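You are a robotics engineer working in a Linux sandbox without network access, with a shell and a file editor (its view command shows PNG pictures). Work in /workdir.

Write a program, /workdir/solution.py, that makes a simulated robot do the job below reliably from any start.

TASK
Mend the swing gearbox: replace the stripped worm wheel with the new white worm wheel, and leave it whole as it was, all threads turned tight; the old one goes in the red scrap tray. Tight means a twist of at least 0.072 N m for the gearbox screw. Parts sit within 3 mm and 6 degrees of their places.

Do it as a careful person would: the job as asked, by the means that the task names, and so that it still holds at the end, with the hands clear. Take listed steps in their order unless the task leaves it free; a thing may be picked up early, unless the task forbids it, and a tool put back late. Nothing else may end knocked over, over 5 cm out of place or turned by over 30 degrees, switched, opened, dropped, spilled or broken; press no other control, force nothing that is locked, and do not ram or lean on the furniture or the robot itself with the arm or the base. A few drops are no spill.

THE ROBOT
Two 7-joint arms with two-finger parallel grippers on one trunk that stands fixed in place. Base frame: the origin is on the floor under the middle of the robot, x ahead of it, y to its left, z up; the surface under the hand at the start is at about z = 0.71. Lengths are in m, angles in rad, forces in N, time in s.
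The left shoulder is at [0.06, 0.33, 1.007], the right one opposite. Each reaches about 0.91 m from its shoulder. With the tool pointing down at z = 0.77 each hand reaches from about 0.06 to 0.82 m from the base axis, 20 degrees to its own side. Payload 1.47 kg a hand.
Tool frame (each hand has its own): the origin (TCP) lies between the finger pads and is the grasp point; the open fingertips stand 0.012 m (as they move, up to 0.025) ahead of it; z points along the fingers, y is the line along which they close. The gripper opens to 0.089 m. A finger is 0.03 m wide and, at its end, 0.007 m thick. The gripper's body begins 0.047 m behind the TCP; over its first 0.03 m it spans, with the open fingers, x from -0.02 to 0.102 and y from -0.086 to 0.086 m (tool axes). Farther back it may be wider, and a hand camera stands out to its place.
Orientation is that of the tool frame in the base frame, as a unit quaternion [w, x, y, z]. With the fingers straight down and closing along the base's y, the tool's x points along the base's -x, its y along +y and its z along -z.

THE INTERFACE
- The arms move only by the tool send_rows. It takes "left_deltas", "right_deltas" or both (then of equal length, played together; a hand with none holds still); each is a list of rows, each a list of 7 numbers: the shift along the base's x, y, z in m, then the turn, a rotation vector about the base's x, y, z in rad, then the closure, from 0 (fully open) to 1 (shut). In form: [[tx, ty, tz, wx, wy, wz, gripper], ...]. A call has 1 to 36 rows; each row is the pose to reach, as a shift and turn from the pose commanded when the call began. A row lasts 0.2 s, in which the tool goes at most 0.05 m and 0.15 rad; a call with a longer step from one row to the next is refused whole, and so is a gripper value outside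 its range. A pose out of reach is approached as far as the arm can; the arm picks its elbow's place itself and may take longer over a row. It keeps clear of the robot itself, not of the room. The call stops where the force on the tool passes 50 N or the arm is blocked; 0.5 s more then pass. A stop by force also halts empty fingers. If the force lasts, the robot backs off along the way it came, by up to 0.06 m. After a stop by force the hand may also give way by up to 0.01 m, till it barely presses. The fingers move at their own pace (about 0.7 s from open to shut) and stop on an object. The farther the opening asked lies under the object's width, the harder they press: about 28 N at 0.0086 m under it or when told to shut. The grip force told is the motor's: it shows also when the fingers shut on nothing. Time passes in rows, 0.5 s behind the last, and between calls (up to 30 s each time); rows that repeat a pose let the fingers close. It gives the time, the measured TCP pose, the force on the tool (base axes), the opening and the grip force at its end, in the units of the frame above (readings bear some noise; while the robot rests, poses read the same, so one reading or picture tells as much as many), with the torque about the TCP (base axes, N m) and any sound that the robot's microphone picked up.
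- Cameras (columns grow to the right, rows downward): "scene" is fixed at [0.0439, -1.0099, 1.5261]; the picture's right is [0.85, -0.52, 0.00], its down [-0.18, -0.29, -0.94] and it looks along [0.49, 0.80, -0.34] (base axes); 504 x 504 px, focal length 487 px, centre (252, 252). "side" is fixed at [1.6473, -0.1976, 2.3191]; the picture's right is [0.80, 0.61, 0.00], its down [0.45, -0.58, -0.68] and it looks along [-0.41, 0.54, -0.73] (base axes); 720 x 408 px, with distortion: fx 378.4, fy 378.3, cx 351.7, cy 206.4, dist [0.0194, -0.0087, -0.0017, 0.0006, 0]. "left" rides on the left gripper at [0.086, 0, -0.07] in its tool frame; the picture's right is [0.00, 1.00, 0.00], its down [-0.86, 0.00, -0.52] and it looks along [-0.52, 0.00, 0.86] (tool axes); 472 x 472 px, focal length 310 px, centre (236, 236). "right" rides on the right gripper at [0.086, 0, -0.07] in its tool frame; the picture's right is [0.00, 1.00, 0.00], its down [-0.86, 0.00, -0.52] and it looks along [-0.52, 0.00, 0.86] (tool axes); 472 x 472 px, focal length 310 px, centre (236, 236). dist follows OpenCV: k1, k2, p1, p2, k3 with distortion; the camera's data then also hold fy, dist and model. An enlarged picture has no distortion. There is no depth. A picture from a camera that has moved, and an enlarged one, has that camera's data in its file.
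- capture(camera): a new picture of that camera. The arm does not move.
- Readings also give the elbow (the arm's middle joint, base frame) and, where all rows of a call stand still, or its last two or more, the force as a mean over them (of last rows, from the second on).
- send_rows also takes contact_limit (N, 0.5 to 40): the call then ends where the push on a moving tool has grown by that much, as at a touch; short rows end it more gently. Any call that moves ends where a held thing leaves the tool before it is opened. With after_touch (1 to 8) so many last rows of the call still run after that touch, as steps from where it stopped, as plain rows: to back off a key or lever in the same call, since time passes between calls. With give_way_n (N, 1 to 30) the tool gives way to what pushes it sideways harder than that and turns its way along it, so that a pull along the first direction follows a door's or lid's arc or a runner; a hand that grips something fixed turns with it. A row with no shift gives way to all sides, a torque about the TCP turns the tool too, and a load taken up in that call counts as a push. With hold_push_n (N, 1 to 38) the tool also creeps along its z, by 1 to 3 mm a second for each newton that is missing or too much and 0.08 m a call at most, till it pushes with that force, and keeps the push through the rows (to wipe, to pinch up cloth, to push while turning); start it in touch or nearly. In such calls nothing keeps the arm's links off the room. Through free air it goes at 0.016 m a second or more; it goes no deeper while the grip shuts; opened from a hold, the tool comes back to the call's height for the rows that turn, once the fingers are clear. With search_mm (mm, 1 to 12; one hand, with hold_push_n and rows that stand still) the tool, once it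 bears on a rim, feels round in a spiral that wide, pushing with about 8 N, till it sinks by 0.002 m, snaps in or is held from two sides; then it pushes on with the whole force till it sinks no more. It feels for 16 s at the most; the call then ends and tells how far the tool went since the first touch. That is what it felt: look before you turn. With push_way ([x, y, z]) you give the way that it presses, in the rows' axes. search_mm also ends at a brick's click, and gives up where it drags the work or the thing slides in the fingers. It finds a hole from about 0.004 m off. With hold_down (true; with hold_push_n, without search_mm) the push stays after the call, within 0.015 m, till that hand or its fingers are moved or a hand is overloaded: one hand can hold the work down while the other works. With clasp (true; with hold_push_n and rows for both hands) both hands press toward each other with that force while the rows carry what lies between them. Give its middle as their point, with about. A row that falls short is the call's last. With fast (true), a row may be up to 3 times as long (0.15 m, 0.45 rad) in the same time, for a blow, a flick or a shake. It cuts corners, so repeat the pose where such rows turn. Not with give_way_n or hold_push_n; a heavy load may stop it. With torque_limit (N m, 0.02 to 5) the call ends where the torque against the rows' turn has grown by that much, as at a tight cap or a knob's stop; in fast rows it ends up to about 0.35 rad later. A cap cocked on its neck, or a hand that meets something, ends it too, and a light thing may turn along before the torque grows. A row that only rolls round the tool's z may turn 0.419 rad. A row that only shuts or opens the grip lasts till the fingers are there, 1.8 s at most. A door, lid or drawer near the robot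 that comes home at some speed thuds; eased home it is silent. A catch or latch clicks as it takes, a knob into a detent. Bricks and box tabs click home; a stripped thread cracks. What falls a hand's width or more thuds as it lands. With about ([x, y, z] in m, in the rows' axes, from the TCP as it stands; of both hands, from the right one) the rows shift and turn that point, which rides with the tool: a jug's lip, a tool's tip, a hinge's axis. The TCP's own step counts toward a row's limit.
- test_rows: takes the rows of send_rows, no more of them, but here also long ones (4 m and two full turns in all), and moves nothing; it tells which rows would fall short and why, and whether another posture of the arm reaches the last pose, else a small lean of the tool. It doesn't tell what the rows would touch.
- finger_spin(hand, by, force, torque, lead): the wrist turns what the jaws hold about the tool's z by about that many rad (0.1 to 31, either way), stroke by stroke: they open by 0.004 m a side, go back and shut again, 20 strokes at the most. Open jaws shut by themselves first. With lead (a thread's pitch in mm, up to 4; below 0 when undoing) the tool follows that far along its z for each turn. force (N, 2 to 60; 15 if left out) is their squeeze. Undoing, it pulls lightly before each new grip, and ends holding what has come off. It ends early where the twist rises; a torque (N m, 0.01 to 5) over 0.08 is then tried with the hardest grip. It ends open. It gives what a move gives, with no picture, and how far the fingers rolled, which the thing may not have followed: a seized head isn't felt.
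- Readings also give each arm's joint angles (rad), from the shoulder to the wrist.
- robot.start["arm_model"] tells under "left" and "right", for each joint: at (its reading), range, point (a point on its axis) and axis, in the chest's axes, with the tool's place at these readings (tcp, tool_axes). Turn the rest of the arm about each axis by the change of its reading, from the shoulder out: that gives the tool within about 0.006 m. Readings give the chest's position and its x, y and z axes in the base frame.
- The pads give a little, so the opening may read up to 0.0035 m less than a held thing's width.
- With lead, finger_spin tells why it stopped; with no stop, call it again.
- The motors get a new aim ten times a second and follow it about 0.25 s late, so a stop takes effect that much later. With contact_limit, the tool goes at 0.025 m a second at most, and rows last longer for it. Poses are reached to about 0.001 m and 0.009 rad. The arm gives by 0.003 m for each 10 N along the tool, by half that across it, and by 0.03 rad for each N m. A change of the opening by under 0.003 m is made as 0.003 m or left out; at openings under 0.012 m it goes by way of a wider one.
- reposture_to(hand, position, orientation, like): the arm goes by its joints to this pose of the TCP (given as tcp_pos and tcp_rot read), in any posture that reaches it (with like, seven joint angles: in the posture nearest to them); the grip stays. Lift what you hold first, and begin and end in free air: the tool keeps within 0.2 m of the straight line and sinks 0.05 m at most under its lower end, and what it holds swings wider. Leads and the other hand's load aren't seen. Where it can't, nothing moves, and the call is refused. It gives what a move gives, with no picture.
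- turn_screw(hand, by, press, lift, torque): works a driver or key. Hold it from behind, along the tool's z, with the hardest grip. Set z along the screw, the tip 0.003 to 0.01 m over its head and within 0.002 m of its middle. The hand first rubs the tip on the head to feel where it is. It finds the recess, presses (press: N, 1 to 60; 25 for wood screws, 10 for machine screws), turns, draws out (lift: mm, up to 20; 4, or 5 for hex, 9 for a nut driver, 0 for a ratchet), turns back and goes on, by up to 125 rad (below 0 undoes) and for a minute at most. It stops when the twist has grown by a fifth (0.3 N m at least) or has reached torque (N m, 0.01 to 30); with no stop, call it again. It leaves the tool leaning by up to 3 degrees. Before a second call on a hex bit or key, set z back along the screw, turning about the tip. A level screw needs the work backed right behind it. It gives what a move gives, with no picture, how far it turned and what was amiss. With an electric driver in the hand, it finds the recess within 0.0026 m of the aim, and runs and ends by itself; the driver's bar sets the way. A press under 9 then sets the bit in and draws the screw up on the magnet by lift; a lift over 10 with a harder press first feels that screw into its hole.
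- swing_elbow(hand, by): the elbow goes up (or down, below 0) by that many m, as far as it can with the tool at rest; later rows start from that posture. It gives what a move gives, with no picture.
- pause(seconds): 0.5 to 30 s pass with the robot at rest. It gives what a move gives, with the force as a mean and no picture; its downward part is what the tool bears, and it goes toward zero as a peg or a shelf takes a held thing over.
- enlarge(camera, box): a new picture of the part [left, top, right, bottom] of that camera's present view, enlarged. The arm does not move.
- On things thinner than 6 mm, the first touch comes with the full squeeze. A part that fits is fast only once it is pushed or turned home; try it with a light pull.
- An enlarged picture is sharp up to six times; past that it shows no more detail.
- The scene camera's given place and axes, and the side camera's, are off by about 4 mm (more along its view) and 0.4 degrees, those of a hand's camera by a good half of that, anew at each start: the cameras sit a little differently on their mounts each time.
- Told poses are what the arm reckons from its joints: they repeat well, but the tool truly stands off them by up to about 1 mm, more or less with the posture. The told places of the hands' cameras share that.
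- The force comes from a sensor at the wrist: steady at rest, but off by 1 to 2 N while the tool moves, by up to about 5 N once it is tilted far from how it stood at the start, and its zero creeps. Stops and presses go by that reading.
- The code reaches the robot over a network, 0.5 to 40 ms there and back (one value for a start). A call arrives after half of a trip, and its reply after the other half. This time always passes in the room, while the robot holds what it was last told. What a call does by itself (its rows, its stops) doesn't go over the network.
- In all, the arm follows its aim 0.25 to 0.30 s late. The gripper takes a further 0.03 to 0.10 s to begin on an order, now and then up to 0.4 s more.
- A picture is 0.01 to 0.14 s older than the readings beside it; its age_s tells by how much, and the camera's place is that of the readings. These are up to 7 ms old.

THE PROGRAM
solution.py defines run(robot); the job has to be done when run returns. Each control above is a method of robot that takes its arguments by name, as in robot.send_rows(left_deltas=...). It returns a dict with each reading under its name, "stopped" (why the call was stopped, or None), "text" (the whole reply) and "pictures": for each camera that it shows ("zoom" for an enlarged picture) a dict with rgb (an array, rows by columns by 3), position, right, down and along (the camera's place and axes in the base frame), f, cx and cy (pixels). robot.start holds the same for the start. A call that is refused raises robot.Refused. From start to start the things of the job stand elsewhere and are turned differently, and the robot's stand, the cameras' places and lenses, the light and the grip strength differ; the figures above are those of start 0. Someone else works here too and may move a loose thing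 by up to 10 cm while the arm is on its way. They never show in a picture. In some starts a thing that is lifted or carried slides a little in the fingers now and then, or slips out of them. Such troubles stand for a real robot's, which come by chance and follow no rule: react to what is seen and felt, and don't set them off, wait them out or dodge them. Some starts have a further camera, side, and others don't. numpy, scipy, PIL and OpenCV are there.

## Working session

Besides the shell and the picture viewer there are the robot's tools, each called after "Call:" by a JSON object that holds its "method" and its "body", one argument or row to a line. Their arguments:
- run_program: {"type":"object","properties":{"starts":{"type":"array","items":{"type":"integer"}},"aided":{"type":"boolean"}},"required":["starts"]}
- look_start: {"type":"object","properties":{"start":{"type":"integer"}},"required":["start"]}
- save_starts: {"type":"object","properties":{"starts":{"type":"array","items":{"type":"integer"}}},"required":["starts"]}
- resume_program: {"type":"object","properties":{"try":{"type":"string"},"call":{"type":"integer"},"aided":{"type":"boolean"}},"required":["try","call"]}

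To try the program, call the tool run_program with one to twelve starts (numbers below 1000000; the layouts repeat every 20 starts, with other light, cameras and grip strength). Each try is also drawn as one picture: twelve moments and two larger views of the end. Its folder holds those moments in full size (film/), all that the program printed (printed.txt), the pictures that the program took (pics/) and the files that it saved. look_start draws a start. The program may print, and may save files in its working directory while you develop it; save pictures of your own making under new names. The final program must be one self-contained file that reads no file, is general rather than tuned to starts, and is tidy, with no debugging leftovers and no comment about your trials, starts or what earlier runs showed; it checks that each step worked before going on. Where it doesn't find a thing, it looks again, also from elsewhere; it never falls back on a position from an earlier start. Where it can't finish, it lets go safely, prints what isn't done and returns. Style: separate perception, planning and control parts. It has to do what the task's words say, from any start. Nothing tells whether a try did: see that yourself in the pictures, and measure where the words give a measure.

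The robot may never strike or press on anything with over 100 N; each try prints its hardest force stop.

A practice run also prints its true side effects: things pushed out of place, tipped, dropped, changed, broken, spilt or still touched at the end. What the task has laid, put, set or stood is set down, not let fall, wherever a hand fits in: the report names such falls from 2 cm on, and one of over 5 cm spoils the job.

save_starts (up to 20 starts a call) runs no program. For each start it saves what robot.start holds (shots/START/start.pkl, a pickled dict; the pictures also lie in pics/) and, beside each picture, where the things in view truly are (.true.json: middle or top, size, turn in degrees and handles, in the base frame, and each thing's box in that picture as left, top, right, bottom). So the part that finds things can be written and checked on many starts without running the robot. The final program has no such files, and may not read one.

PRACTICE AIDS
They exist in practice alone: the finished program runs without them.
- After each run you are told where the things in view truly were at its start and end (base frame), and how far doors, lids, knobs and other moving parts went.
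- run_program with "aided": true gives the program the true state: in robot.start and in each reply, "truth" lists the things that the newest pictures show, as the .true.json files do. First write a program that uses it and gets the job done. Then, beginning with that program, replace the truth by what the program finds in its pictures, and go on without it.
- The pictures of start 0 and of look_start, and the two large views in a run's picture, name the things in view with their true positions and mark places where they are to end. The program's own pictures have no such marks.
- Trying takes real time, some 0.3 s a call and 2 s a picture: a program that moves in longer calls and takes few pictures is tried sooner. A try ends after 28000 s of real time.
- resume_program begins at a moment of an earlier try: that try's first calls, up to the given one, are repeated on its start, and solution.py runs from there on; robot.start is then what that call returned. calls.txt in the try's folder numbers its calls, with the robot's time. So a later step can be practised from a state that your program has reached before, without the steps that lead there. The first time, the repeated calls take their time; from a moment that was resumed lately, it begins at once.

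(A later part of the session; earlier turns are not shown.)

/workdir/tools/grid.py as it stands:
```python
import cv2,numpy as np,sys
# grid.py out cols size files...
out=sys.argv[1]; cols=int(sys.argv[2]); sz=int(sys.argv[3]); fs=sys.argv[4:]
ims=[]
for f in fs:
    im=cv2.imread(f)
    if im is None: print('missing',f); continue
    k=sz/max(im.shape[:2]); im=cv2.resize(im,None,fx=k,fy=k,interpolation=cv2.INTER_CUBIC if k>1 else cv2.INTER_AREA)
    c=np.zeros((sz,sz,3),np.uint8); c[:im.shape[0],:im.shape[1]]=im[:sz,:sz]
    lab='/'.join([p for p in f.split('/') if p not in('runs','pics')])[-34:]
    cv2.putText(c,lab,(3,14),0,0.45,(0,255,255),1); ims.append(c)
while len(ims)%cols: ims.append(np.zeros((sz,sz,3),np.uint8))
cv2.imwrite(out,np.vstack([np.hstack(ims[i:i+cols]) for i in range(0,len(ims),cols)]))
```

View /workdir/tmp/g3.png

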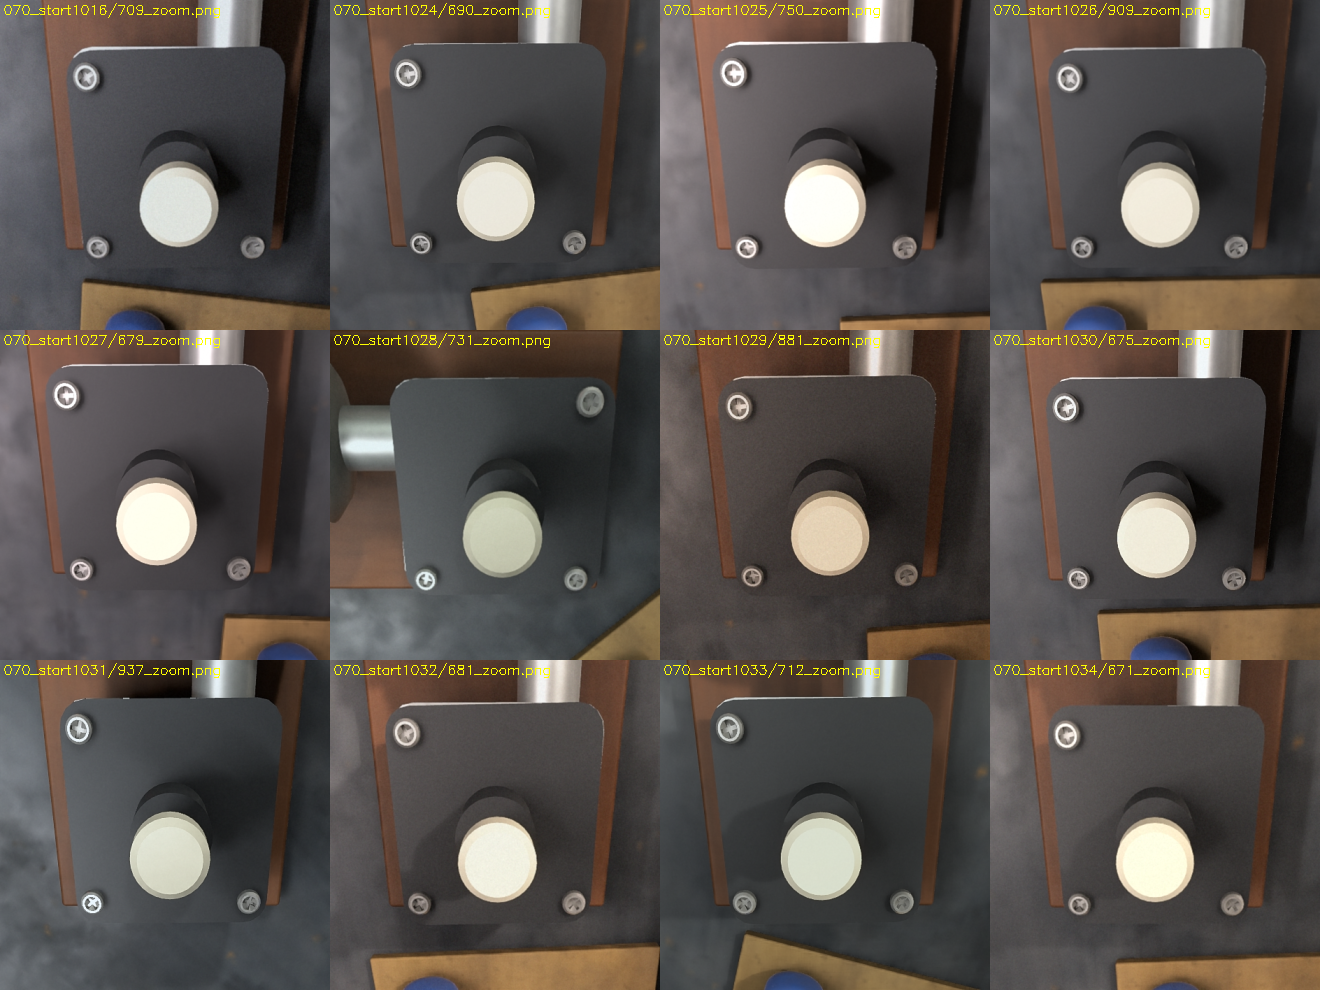

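View /workdir/tmp/g2.png

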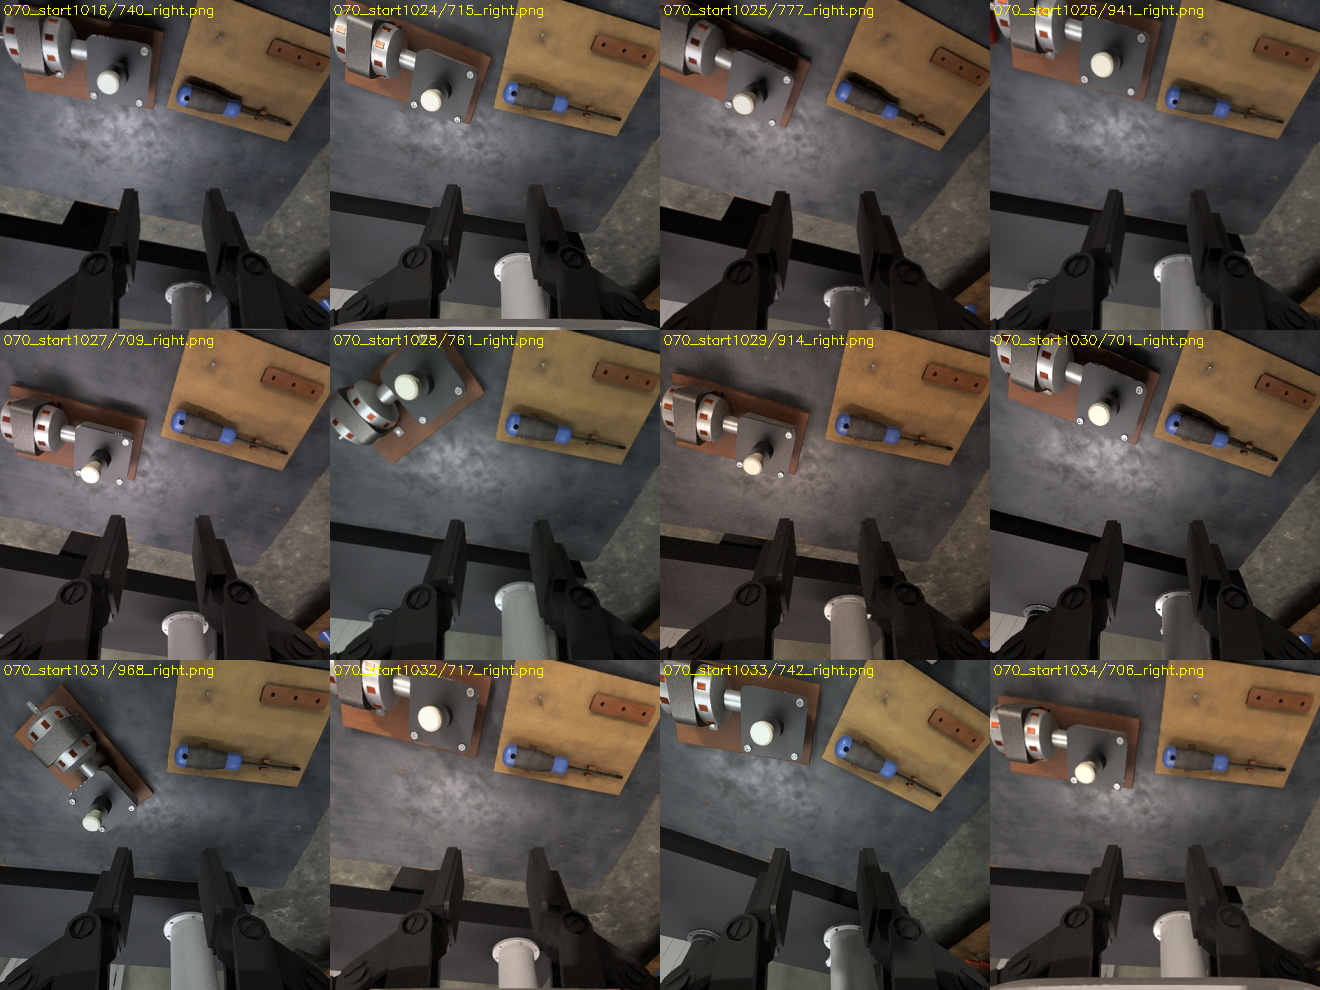

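```bash
cd /workdir && awk '$1+0>610 {printf "%s %s %s; ", $1,$2,substr($4,1,4)} END{print ""}' runs/070_start1029/calls.txt; grep -n "def feel_down" -A48 src/d_control.py; grep -n "SNAP_WAY =\|^KNOB" -A1 src/*.py; ls runs/070_start1029/pics | grep png | sort -n | tail -24 | tr '\n' ' '; sed -n 402,430p src/e_job.py; sed -n 459,541p src/e_job.py
```

```text
611 1292.2 send; 612 1293.8 send; 613 1294.8 send; 614 1294.9 enla; 615 1295.7 send; 616 1320.0 turn; 617 1321.5 send; 618 1322.5 send; 619 1323.5 send; 620 1324.5 send; 621 1325.3 send; 622 1326.2 send; 623 1327.2 send; 624 1330.6 send; 625 1332.0 send; 626 1335.0 send; 627 1336.2 send; 628 1336.2 enla; 629 1337.2 send; 630 1338.7 send; 631 1339.7 send; 632 1339.8 enla; 633 1340.6 send; 634 1364.8 turn; 635 1366.3 send; 636 1367.3 send; 637 1368.3 send; 638 1369.3 send; 639 1370.3 send; 640 1371.1 send; 641 1371.9 send; 642 1372.9 send; 643 1373.9 send; 644 1376.7 send; 645 1379.7 send; 646 1380.9 send; 647 1384.5 send; 648 1386.2 send; 649 1387.5 send; 650 1390.7 send; 651 1392.3 send; 652 1393.9 send; 653 1395.3 send; 654 1396.1 send; 655 1399.1 send; 656 1400.9 repo; 657 1404.2 send; 658 1406.4 send; 659 1410.9 send; 660 1414.5 send; 661 1415.9 send; 662 1417.7 send; 663 1420.0 send; 664 1423.2 send; 665 1423.2 enla; 666 1424.4 send; 667 1427.2 send; 668 1428.6 send; 669 1429.8 send; 670 1434.6 send; 671 1434.6 enla; 672 1439.3 send; 673 1439.3 enla; 674 1440.4 send; 675 1442.2 send; 676 1443.4 send; 677 1444.7 send; 678 1445.9 send; 679 1447.4 send; 680 1448.6 send; 681 1450.2 send; 682 1451.4 send; 683 1452.8 send; 684 1454.0 send; 685 1455.6 send; 686 1456.8 send; 687 1458.1 send; 688 1459.3 send; 689 1460.5 send; 690 1461.7 send; 691 1463.2 send; 692 1464.4 send; 693 1465.9 send; 694 1467.1 send; 695 1468.5 send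; 696 1469.7 send; 697 1471.1 send; 698 1472.3 send; 699 1473.8 send; 700 1475.0 send; 701 1476.5 send; 702 1477.7 send; 703 1479.2 send; 704 1480.4 send; 705 1481.8 send; 706 1483.0 send; 707 1484.4 send; 708 1485.6 send; 709 1486.9 send; 710 1488.1 send; 711 1489.3 send; 712 1491.5 send; 713 1492.3 send; 714 1493.5 send; 715 1494.7 send; 716 1497.5 send; 717 1501.5 send; 718 1504.8 send; 719 1506.2 send; 720 1507.2 send; 721 1507.3 enla; 722 1508.1 send; 723 1508.9 send; 724 1509.7 repo; 725 1510.9 send; 726 1513.3 send; 727 1515.4 repo; 728 1518.1 send; 729 1521.3 send; 730 1521.3 enla; 731 1522.4 send; 732 1525.2 send; 733 1526.6 send; 734 1527.8 send; 735 1532.6 send; 736 1532.7 enla; 737 1537.3 send; 738 1537.4 enla; 739 1538.4 send; 740 1540.0 send; 741 1541.2 send; 742 1542.7 send; 743 1543.9 send; 744 1545.4 send; 745 1546.6 send; 746 1548.2 send; 747 1549.4 send; 748 1552.0 send; 749 1553.2 send; 750 1554.6 send; 751 1555.8 send; 752 1557.1 send; 753 1558.3 send; 754 1559.7 send; 755 1560.8 send; 756 1562.2 send; 757 1563.4 send; 758 1564.7 send; 759 1565.9 send; 760 1567.1 send; 761 1568.3 send; 762 1569.5 send; 763 1570.7 send; 764 1572.0 send; 765 1573.2 send; 766 1574.5 send; 767 1575.7 send; 768 1577.2 send; 769 1578.4 send; 770 1579.9 send; 771 1581.0 send; 772 1582.5 send; 773 1583.7 send; 774 1585.2 send; 775 1586.3 send; 776 1587.9 send; 777 1589.1 send; 778 1590.5 send; 779 1591.7 send; 780 1593.4 send; 781 1594.6 send; 782 1595.9 send; 783 1597.1 send; 784 1598.5 send; 785 1600.7 send; 786 1601.7 send; 787 1602.8 send; 788 1604.0 send; 789 1606.8 send; 790 1610.9 send; 791 1613.6 send; 792 1615.0 send; 793 1616.8 send; 794 1616.9 enla; 795 1617.7 send; 796 1618.5 send; 797 1619.3 repo; 798 1620.5 send; 799 1623.5 send; 800 1626.1 repo; 801 1628.7 send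; 802 1631.9 send; 803 1631.9 enla; 804 1633.0 send; 805 1635.8 send; 806 1637.4 send; 807 1638.6 send; 808 1643.4 send; 809 1643.4 enla; 810 1648.1 send; 811 1648.1 enla; 812 1649.2 send; 813 1652.4 send; 814 1653.8 send; 815 1654.8 send; 816 1657.4 send; 817 1657.4 enla; 818 1659.1 send; 819 1660.0 send; 820 1662.0 send; 821 1662.8 send; 822 1663.6 send; 823 1664.4 send; 824 1665.2 send; 825 1666.0 send; 826 1666.8 send; 827 1667.6 send; 828 1668.4 send; 829 1669.2 send; 830 1670.0 send; 831 1670.8 send; 832 1671.5 send; 833 1672.3 send; 834 1673.1 send; 835 1674.7 send; 836 1676.5 send; 837 1677.3 send; 838 1680.1 send; 839 1681.5 send; 840 1683.1 send; 841 1683.9 send; 842 1684.7 send; 843 1685.5 send; 844 1687.7 send; 845 1688.7 send; 846 1691.3 send; 847 1691.3 capt; 848 1693.0 send; 849 1693.0 capt; 850 1693.8 send; 851 1696.0 send; 852 1697.3 repo; 
140:    def feel_down(self, z, force, play, borne=True, rings=2):
141-        """Lower what the hand holds to a height at which it is borne, or which it only passes.
142-
143-        Where it catches more than play above, the hand tries a little to one side after the other.
144-        Tells whether it got there.
145-        """
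146-        caught, places = np.inf, []
147-        while True:
148-            self.touch(at(self.aim, z - 0.004 * borne), force, slow=np.inf)
149-            if self.place[2] < z + play:
150-                return self.place[2] > z - 0.003
151-            if self.place[2] < caught - 0.0015:
152-                caught, places = self.place[2], surroundings(self.aim[:2], 0.00095, rings)[1:]
153-            if not places:
154-                return False
155-            free = self.aim[2] + 0.0015
156-            self.follow([self.pose(at(self.aim, free)), *[self.pose(at(places.pop(0), free))] * 2], steady=True)
157-
158-    def bear(self, way, force):
159-        """Shift in small steps till the hand bears on something with a force."""
160-        for _ in range(5):
161-            if (self.unloaded - self.force) @ way < force:
162-                self.move(self.aim + 0.0004 * way, steady=True)
163-
164-    def feel_top(self, top, heading):
165-        """Bring the shut fingers down on a thing's top; returns how much higher it is felt."""
166-        self.travel(top + (FINGERTIP + 0.012) * UP, heading, gap=0)
167-        if not self.touch(top + (FINGERTIP - 0.008) * UP, 2, slow=0.016):
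168-            raise Missing("the fingers did not meet what they felt for")
169-        return self.place[2] - FINGERTIP - top[2]
170-
171-    def press(self, force, sound):
172-        """Press down step by step, giving way sideways, till a sound comes or the push is that hard."""
173-        for _ in range(45):
174-            if sound in self.reply["text"] or -self.pull > force:
175-                break
176-            self.move(self.aim + at(0.0001 * self.force, -0.001), steady=True)
177-        self.move(self.place + 0.004 * UP, step=0.004, steady=True)
178-
179-    def draw_up(self, distance, force, step):
180-        """Pull upward step by step; tells whether the hand rose that far before it took that force."""
181-        start = self.place[2]
182-        for _ in range(30):
183-            if self.place[2] > start + distance or self.pull > force:
184-                break
185-            self.move(self.aim + step * UP, steady=True)
186-        return self.place[2] > start + distance
187-
188-    @property
src/a_head.py:203:KNOB = Part("knob", 0.026, 0.0216, 0.019, TABLE + 0.100, "white",
src/a_head.py-204-            (Rim(0.009, shade=BRIGHT), Rim(0.0109, 0.0023, shade=BRIGHT)),
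--
src/e_job.py:282:SNAP_WAY = 0.0015
src/e_job.py-283-WITHDRAWAL = 0.035
615_zoom.png 617_zoom.png 619_right.png 621_right.png 649_zoom.png 653_zoom.png 670_zoom.png 674_zoom.png 688_zoom.png 692_zoom.png 726_zoom.png 732_zoom.png 735_zoom.png 783_zoom.png 793_zoom.png 799_zoom.png 801_zoom.png 858_zoom.png 867_zoom.png 873_zoom.png 875_zoom.png 881_zoom.png 912_right.png 914_right.png     def grasp(self, arm, part, top, heading):
        """From above a part, go down around it and grip it."""
        grasp = top + (FINGERTIP - part.depth) * UP
        arm.move(top + (FINGERTIP + 0.012) * UP, heading, np.zeros(3), part.open_gap)
        if arm.touch(grasp, 4) and arm.place[2] > grasp[2] + 0.003:
            raise Unfinished(f"the fingers met something beside the {part.name}")
        arm.grip(0)
        if not arm.holds(part.width):
            arm.grip(part.open_gap)
            raise Missing(f"the fingers did not find the {part.name}")
        arm.hang = arm.place[2] - top[2] + part.height

    def grasp_on_spindle(self, part, heading):
        arm, gearbox = self.right, self.scout.gearbox
        top = at(gearbox.centre, part.seat + part.height)
        arm.travel(at(top, SPINDLE_TOP + FINGERTIP + 0.035), heading, gap=part.open_gap)
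        self.grasp(arm, part, top, heading)
        self.fits[part] = arm.measured()[1] - gearbox.axis

    def check_hold(self, part):
        """Make sure that a part is in the right hand and has not slid in it."""
        arm = self.right
        top = arm.place + (FINGERTIP - part.depth) * arm.axes[:, 2]
        seen, score = find_part(arm.look(top, 0.025), part, top, 0.008, by_colour=False)[0]
        if not arm.holds(part.width):
            raise Slipped(f"the {part.name} is not in the hand")
        if score > 0.7 and length(seen - top) > 0.0025:
            raise Unfinished(f"the {part.name} has slid in the fingers")

    def lift_off(self, part):
        """Draw the part in the right hand up off the spindle; one that is held back is left on it."""
        arm, start = self.right, self.right.aim
        if arm.touch(start + 0.012 * UP, 15) or arm.pull > 2.5:
            arm.move(start, step=0.002)
            arm.grip(part.open_gap)
            raise Unfinished(f"the {part.name} does not come off")
        arm.rise(part.clear, step=0.012)
        if not arm.holds(part.width):
            raise Slipped(f"the {part.name} has slipped from the hand")
        self.scout.lose(part, arm.aim)
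        self.carried = arm, part

    def take_off(self, part):
        self.scout.inspect()
        if part is KNOB:
            self.pull_knob()
        else:
            self.grasp_on_spindle(part, work_heading(self.scout.gearbox))
        self.lift_off(part)

    def pick_up(self, arm, part):
        if self.scout.loose[part].fallen and part.shape:
            self.gleaner.stand_up(part)
        self.scout.loose[part].fallen = True
        standing = self.scout.locate(arm, part)
        if part is COVER:
            cover = self.scout.inspect_cover()
            standing.heading = cover_heading(self.scout.gearbox, cover)
            self.fits[part] = standing.heading - cover.axis
            self.scout.locate(arm, part)
        self.grasp(arm, part, standing.top, nearest_heading(arm.side, standing.top, standing.heading))
        if part in self.fits:
            self.fits[part] += wrap(arm.measured()[1] - standing.heading)
        self.carried, self.gleaner.misses = (arm, part), 0
        arm.rise(arm.aim[2] + 0.025, step=0.01)

    def fetch(self, arm, part):
        """Get a part into the hand; if it is not where it was thought, it is next sought elsewhere."""
        scout = self.scout
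        if self.carried == (arm, part):
            return
        if part in scout.loose:
            self.pick_up(arm, part)
            return
        try:
            self.take_off(part)
        except Missing:
            scout.lose(part, scout.gearbox.centre)
            raise

    def set_down(self, xy, floor):
        """Stand the carried part on the bench or in the tray, and see that it stands there."""
        arm, part = self.carried
        z = floor + part.hang
        arm.travel(at(xy, z + 0.045), nearest_heading(arm.side, xy, arm.heading), part.clear)
        if arm.touch(at(xy, z - 0.005), 3) and arm.place[2] > z + 0.012:
            self.scout.blocked.append(xy)
            self.scout.choose_spot(part)
            raise Unfinished(f"something is in the way of the {part.name}")
        standing = self.scout.loose[part] = Standing(at(xy, floor + part.height), arm.measured()[1])
        arm.grip(part.open_gap)
        self.carried = None
        arm.rise(standing.top[2] + HOVER)
        top, score = find_part(arm.look(standing.top, 0.035), part, standing.top, 0.014)[0]
        if score < 0.8:
            raise Unfinished(f"the {part.name} does not stand where it was put")
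        standing.top, standing.gauged, standing.fallen = top, True, False

    def park(self):
        """Stand the carried part on its spot of the bench; one that slipped over the spindle is sought there."""
        if not self.carried:
            return
        (arm, part), scout = self.carried, self.scout
        if arm.holds(part.width):
            self.set_down(scout.spots[part], TABLE)
            return
        self.carried = None
        if length(arm.place[:2] - scout.gearbox.centre) < 0.005:
            del scout.loose[part]
        else:
            scout.lose(part, arm.place)
```

```bash
cd /workdir && P=runs/070_start1029/pics; python tools/grid.py tmp/g1.png 4 330 $P/726_zoom.png $P/732_zoom.png $P/735_zoom.png $P/783_zoom.png $P/793_zoom.png $P/799_zoom.png $P/801_zoom.png $P/858_zoom.png $P/867_zoom.png $P/873_zoom.png $P/875_zoom.png $P/881_zoom.png
```

```text
(no output)
```

View /workdir/tmp/g1.png

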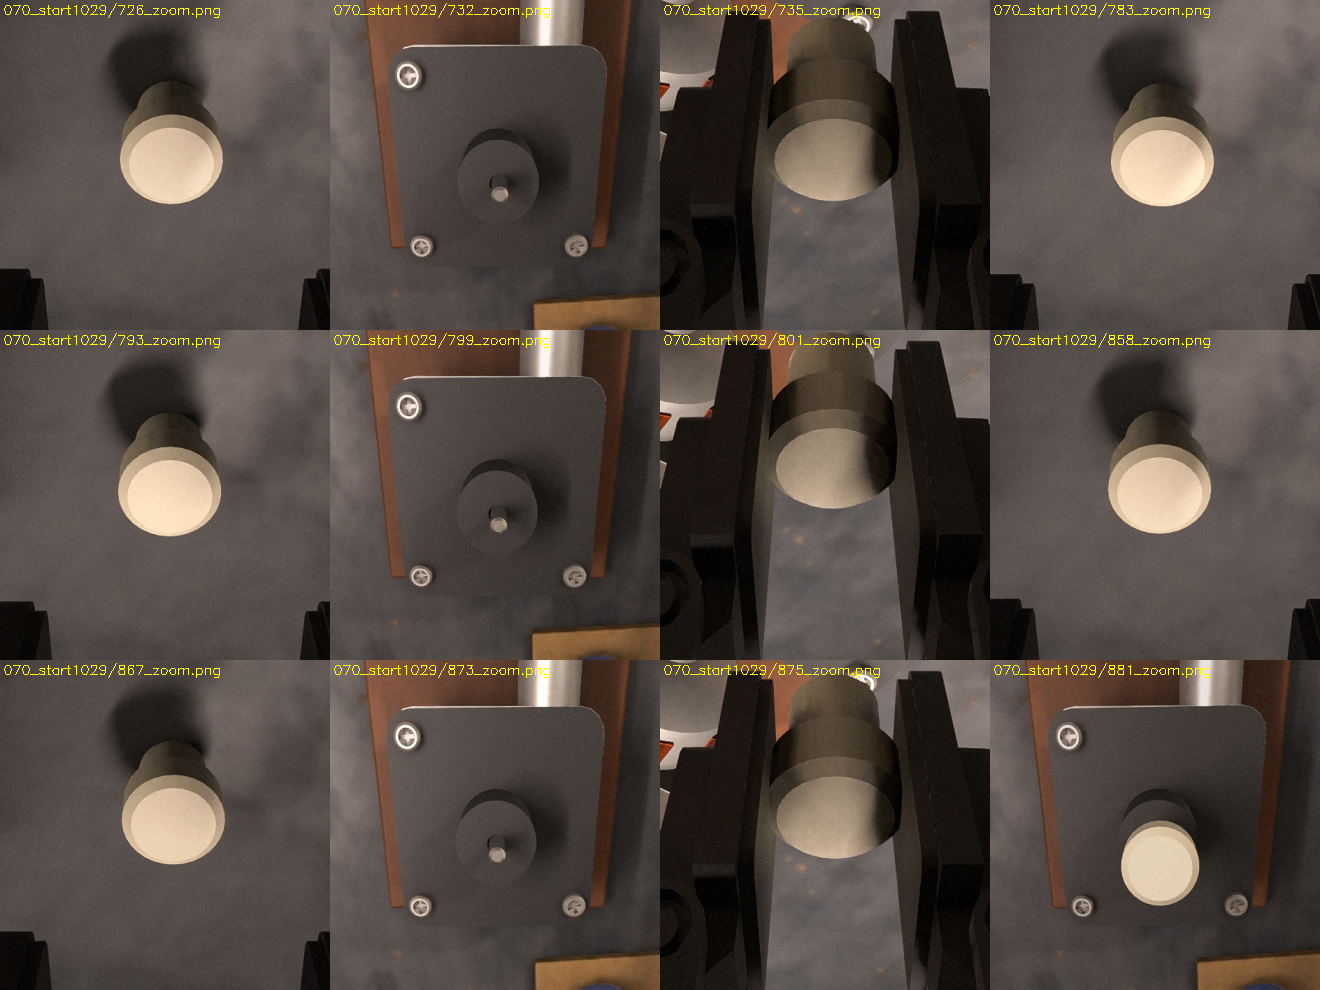

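```bash
cd /workdir && cmp solution.py runs/070_start1034/solution.py && echo "identical to the tested file"; python -m py_compile solution.py && echo compiles; grep -n -i -E "truth|pickle|imwrite|imread|[^_.a-z]open\(|debug|todo|trial" solution.py; grep -n -E "^(import|from) " solution.py; grep -n "print(" solution.py; awk 'length>120' solution.py | wc -l
```

```text
identical to the tested file
compiles
7:from contextlib import suppress
8:from dataclasses import dataclass, replace
9:from functools import partial
10:from itertools import permutations, product
12:import cv2
13:import numpy as np
14:from scipy.optimize import least_squares
15:from scipy.spatial.transform import Rotation
2366:            print(f"Trouble: {trouble}.")
2388:                print("Not done: " + "; ".join(name for name, _ in steps[done:]) + ".")
2391:        print("The gearbox is mended.")
0
```

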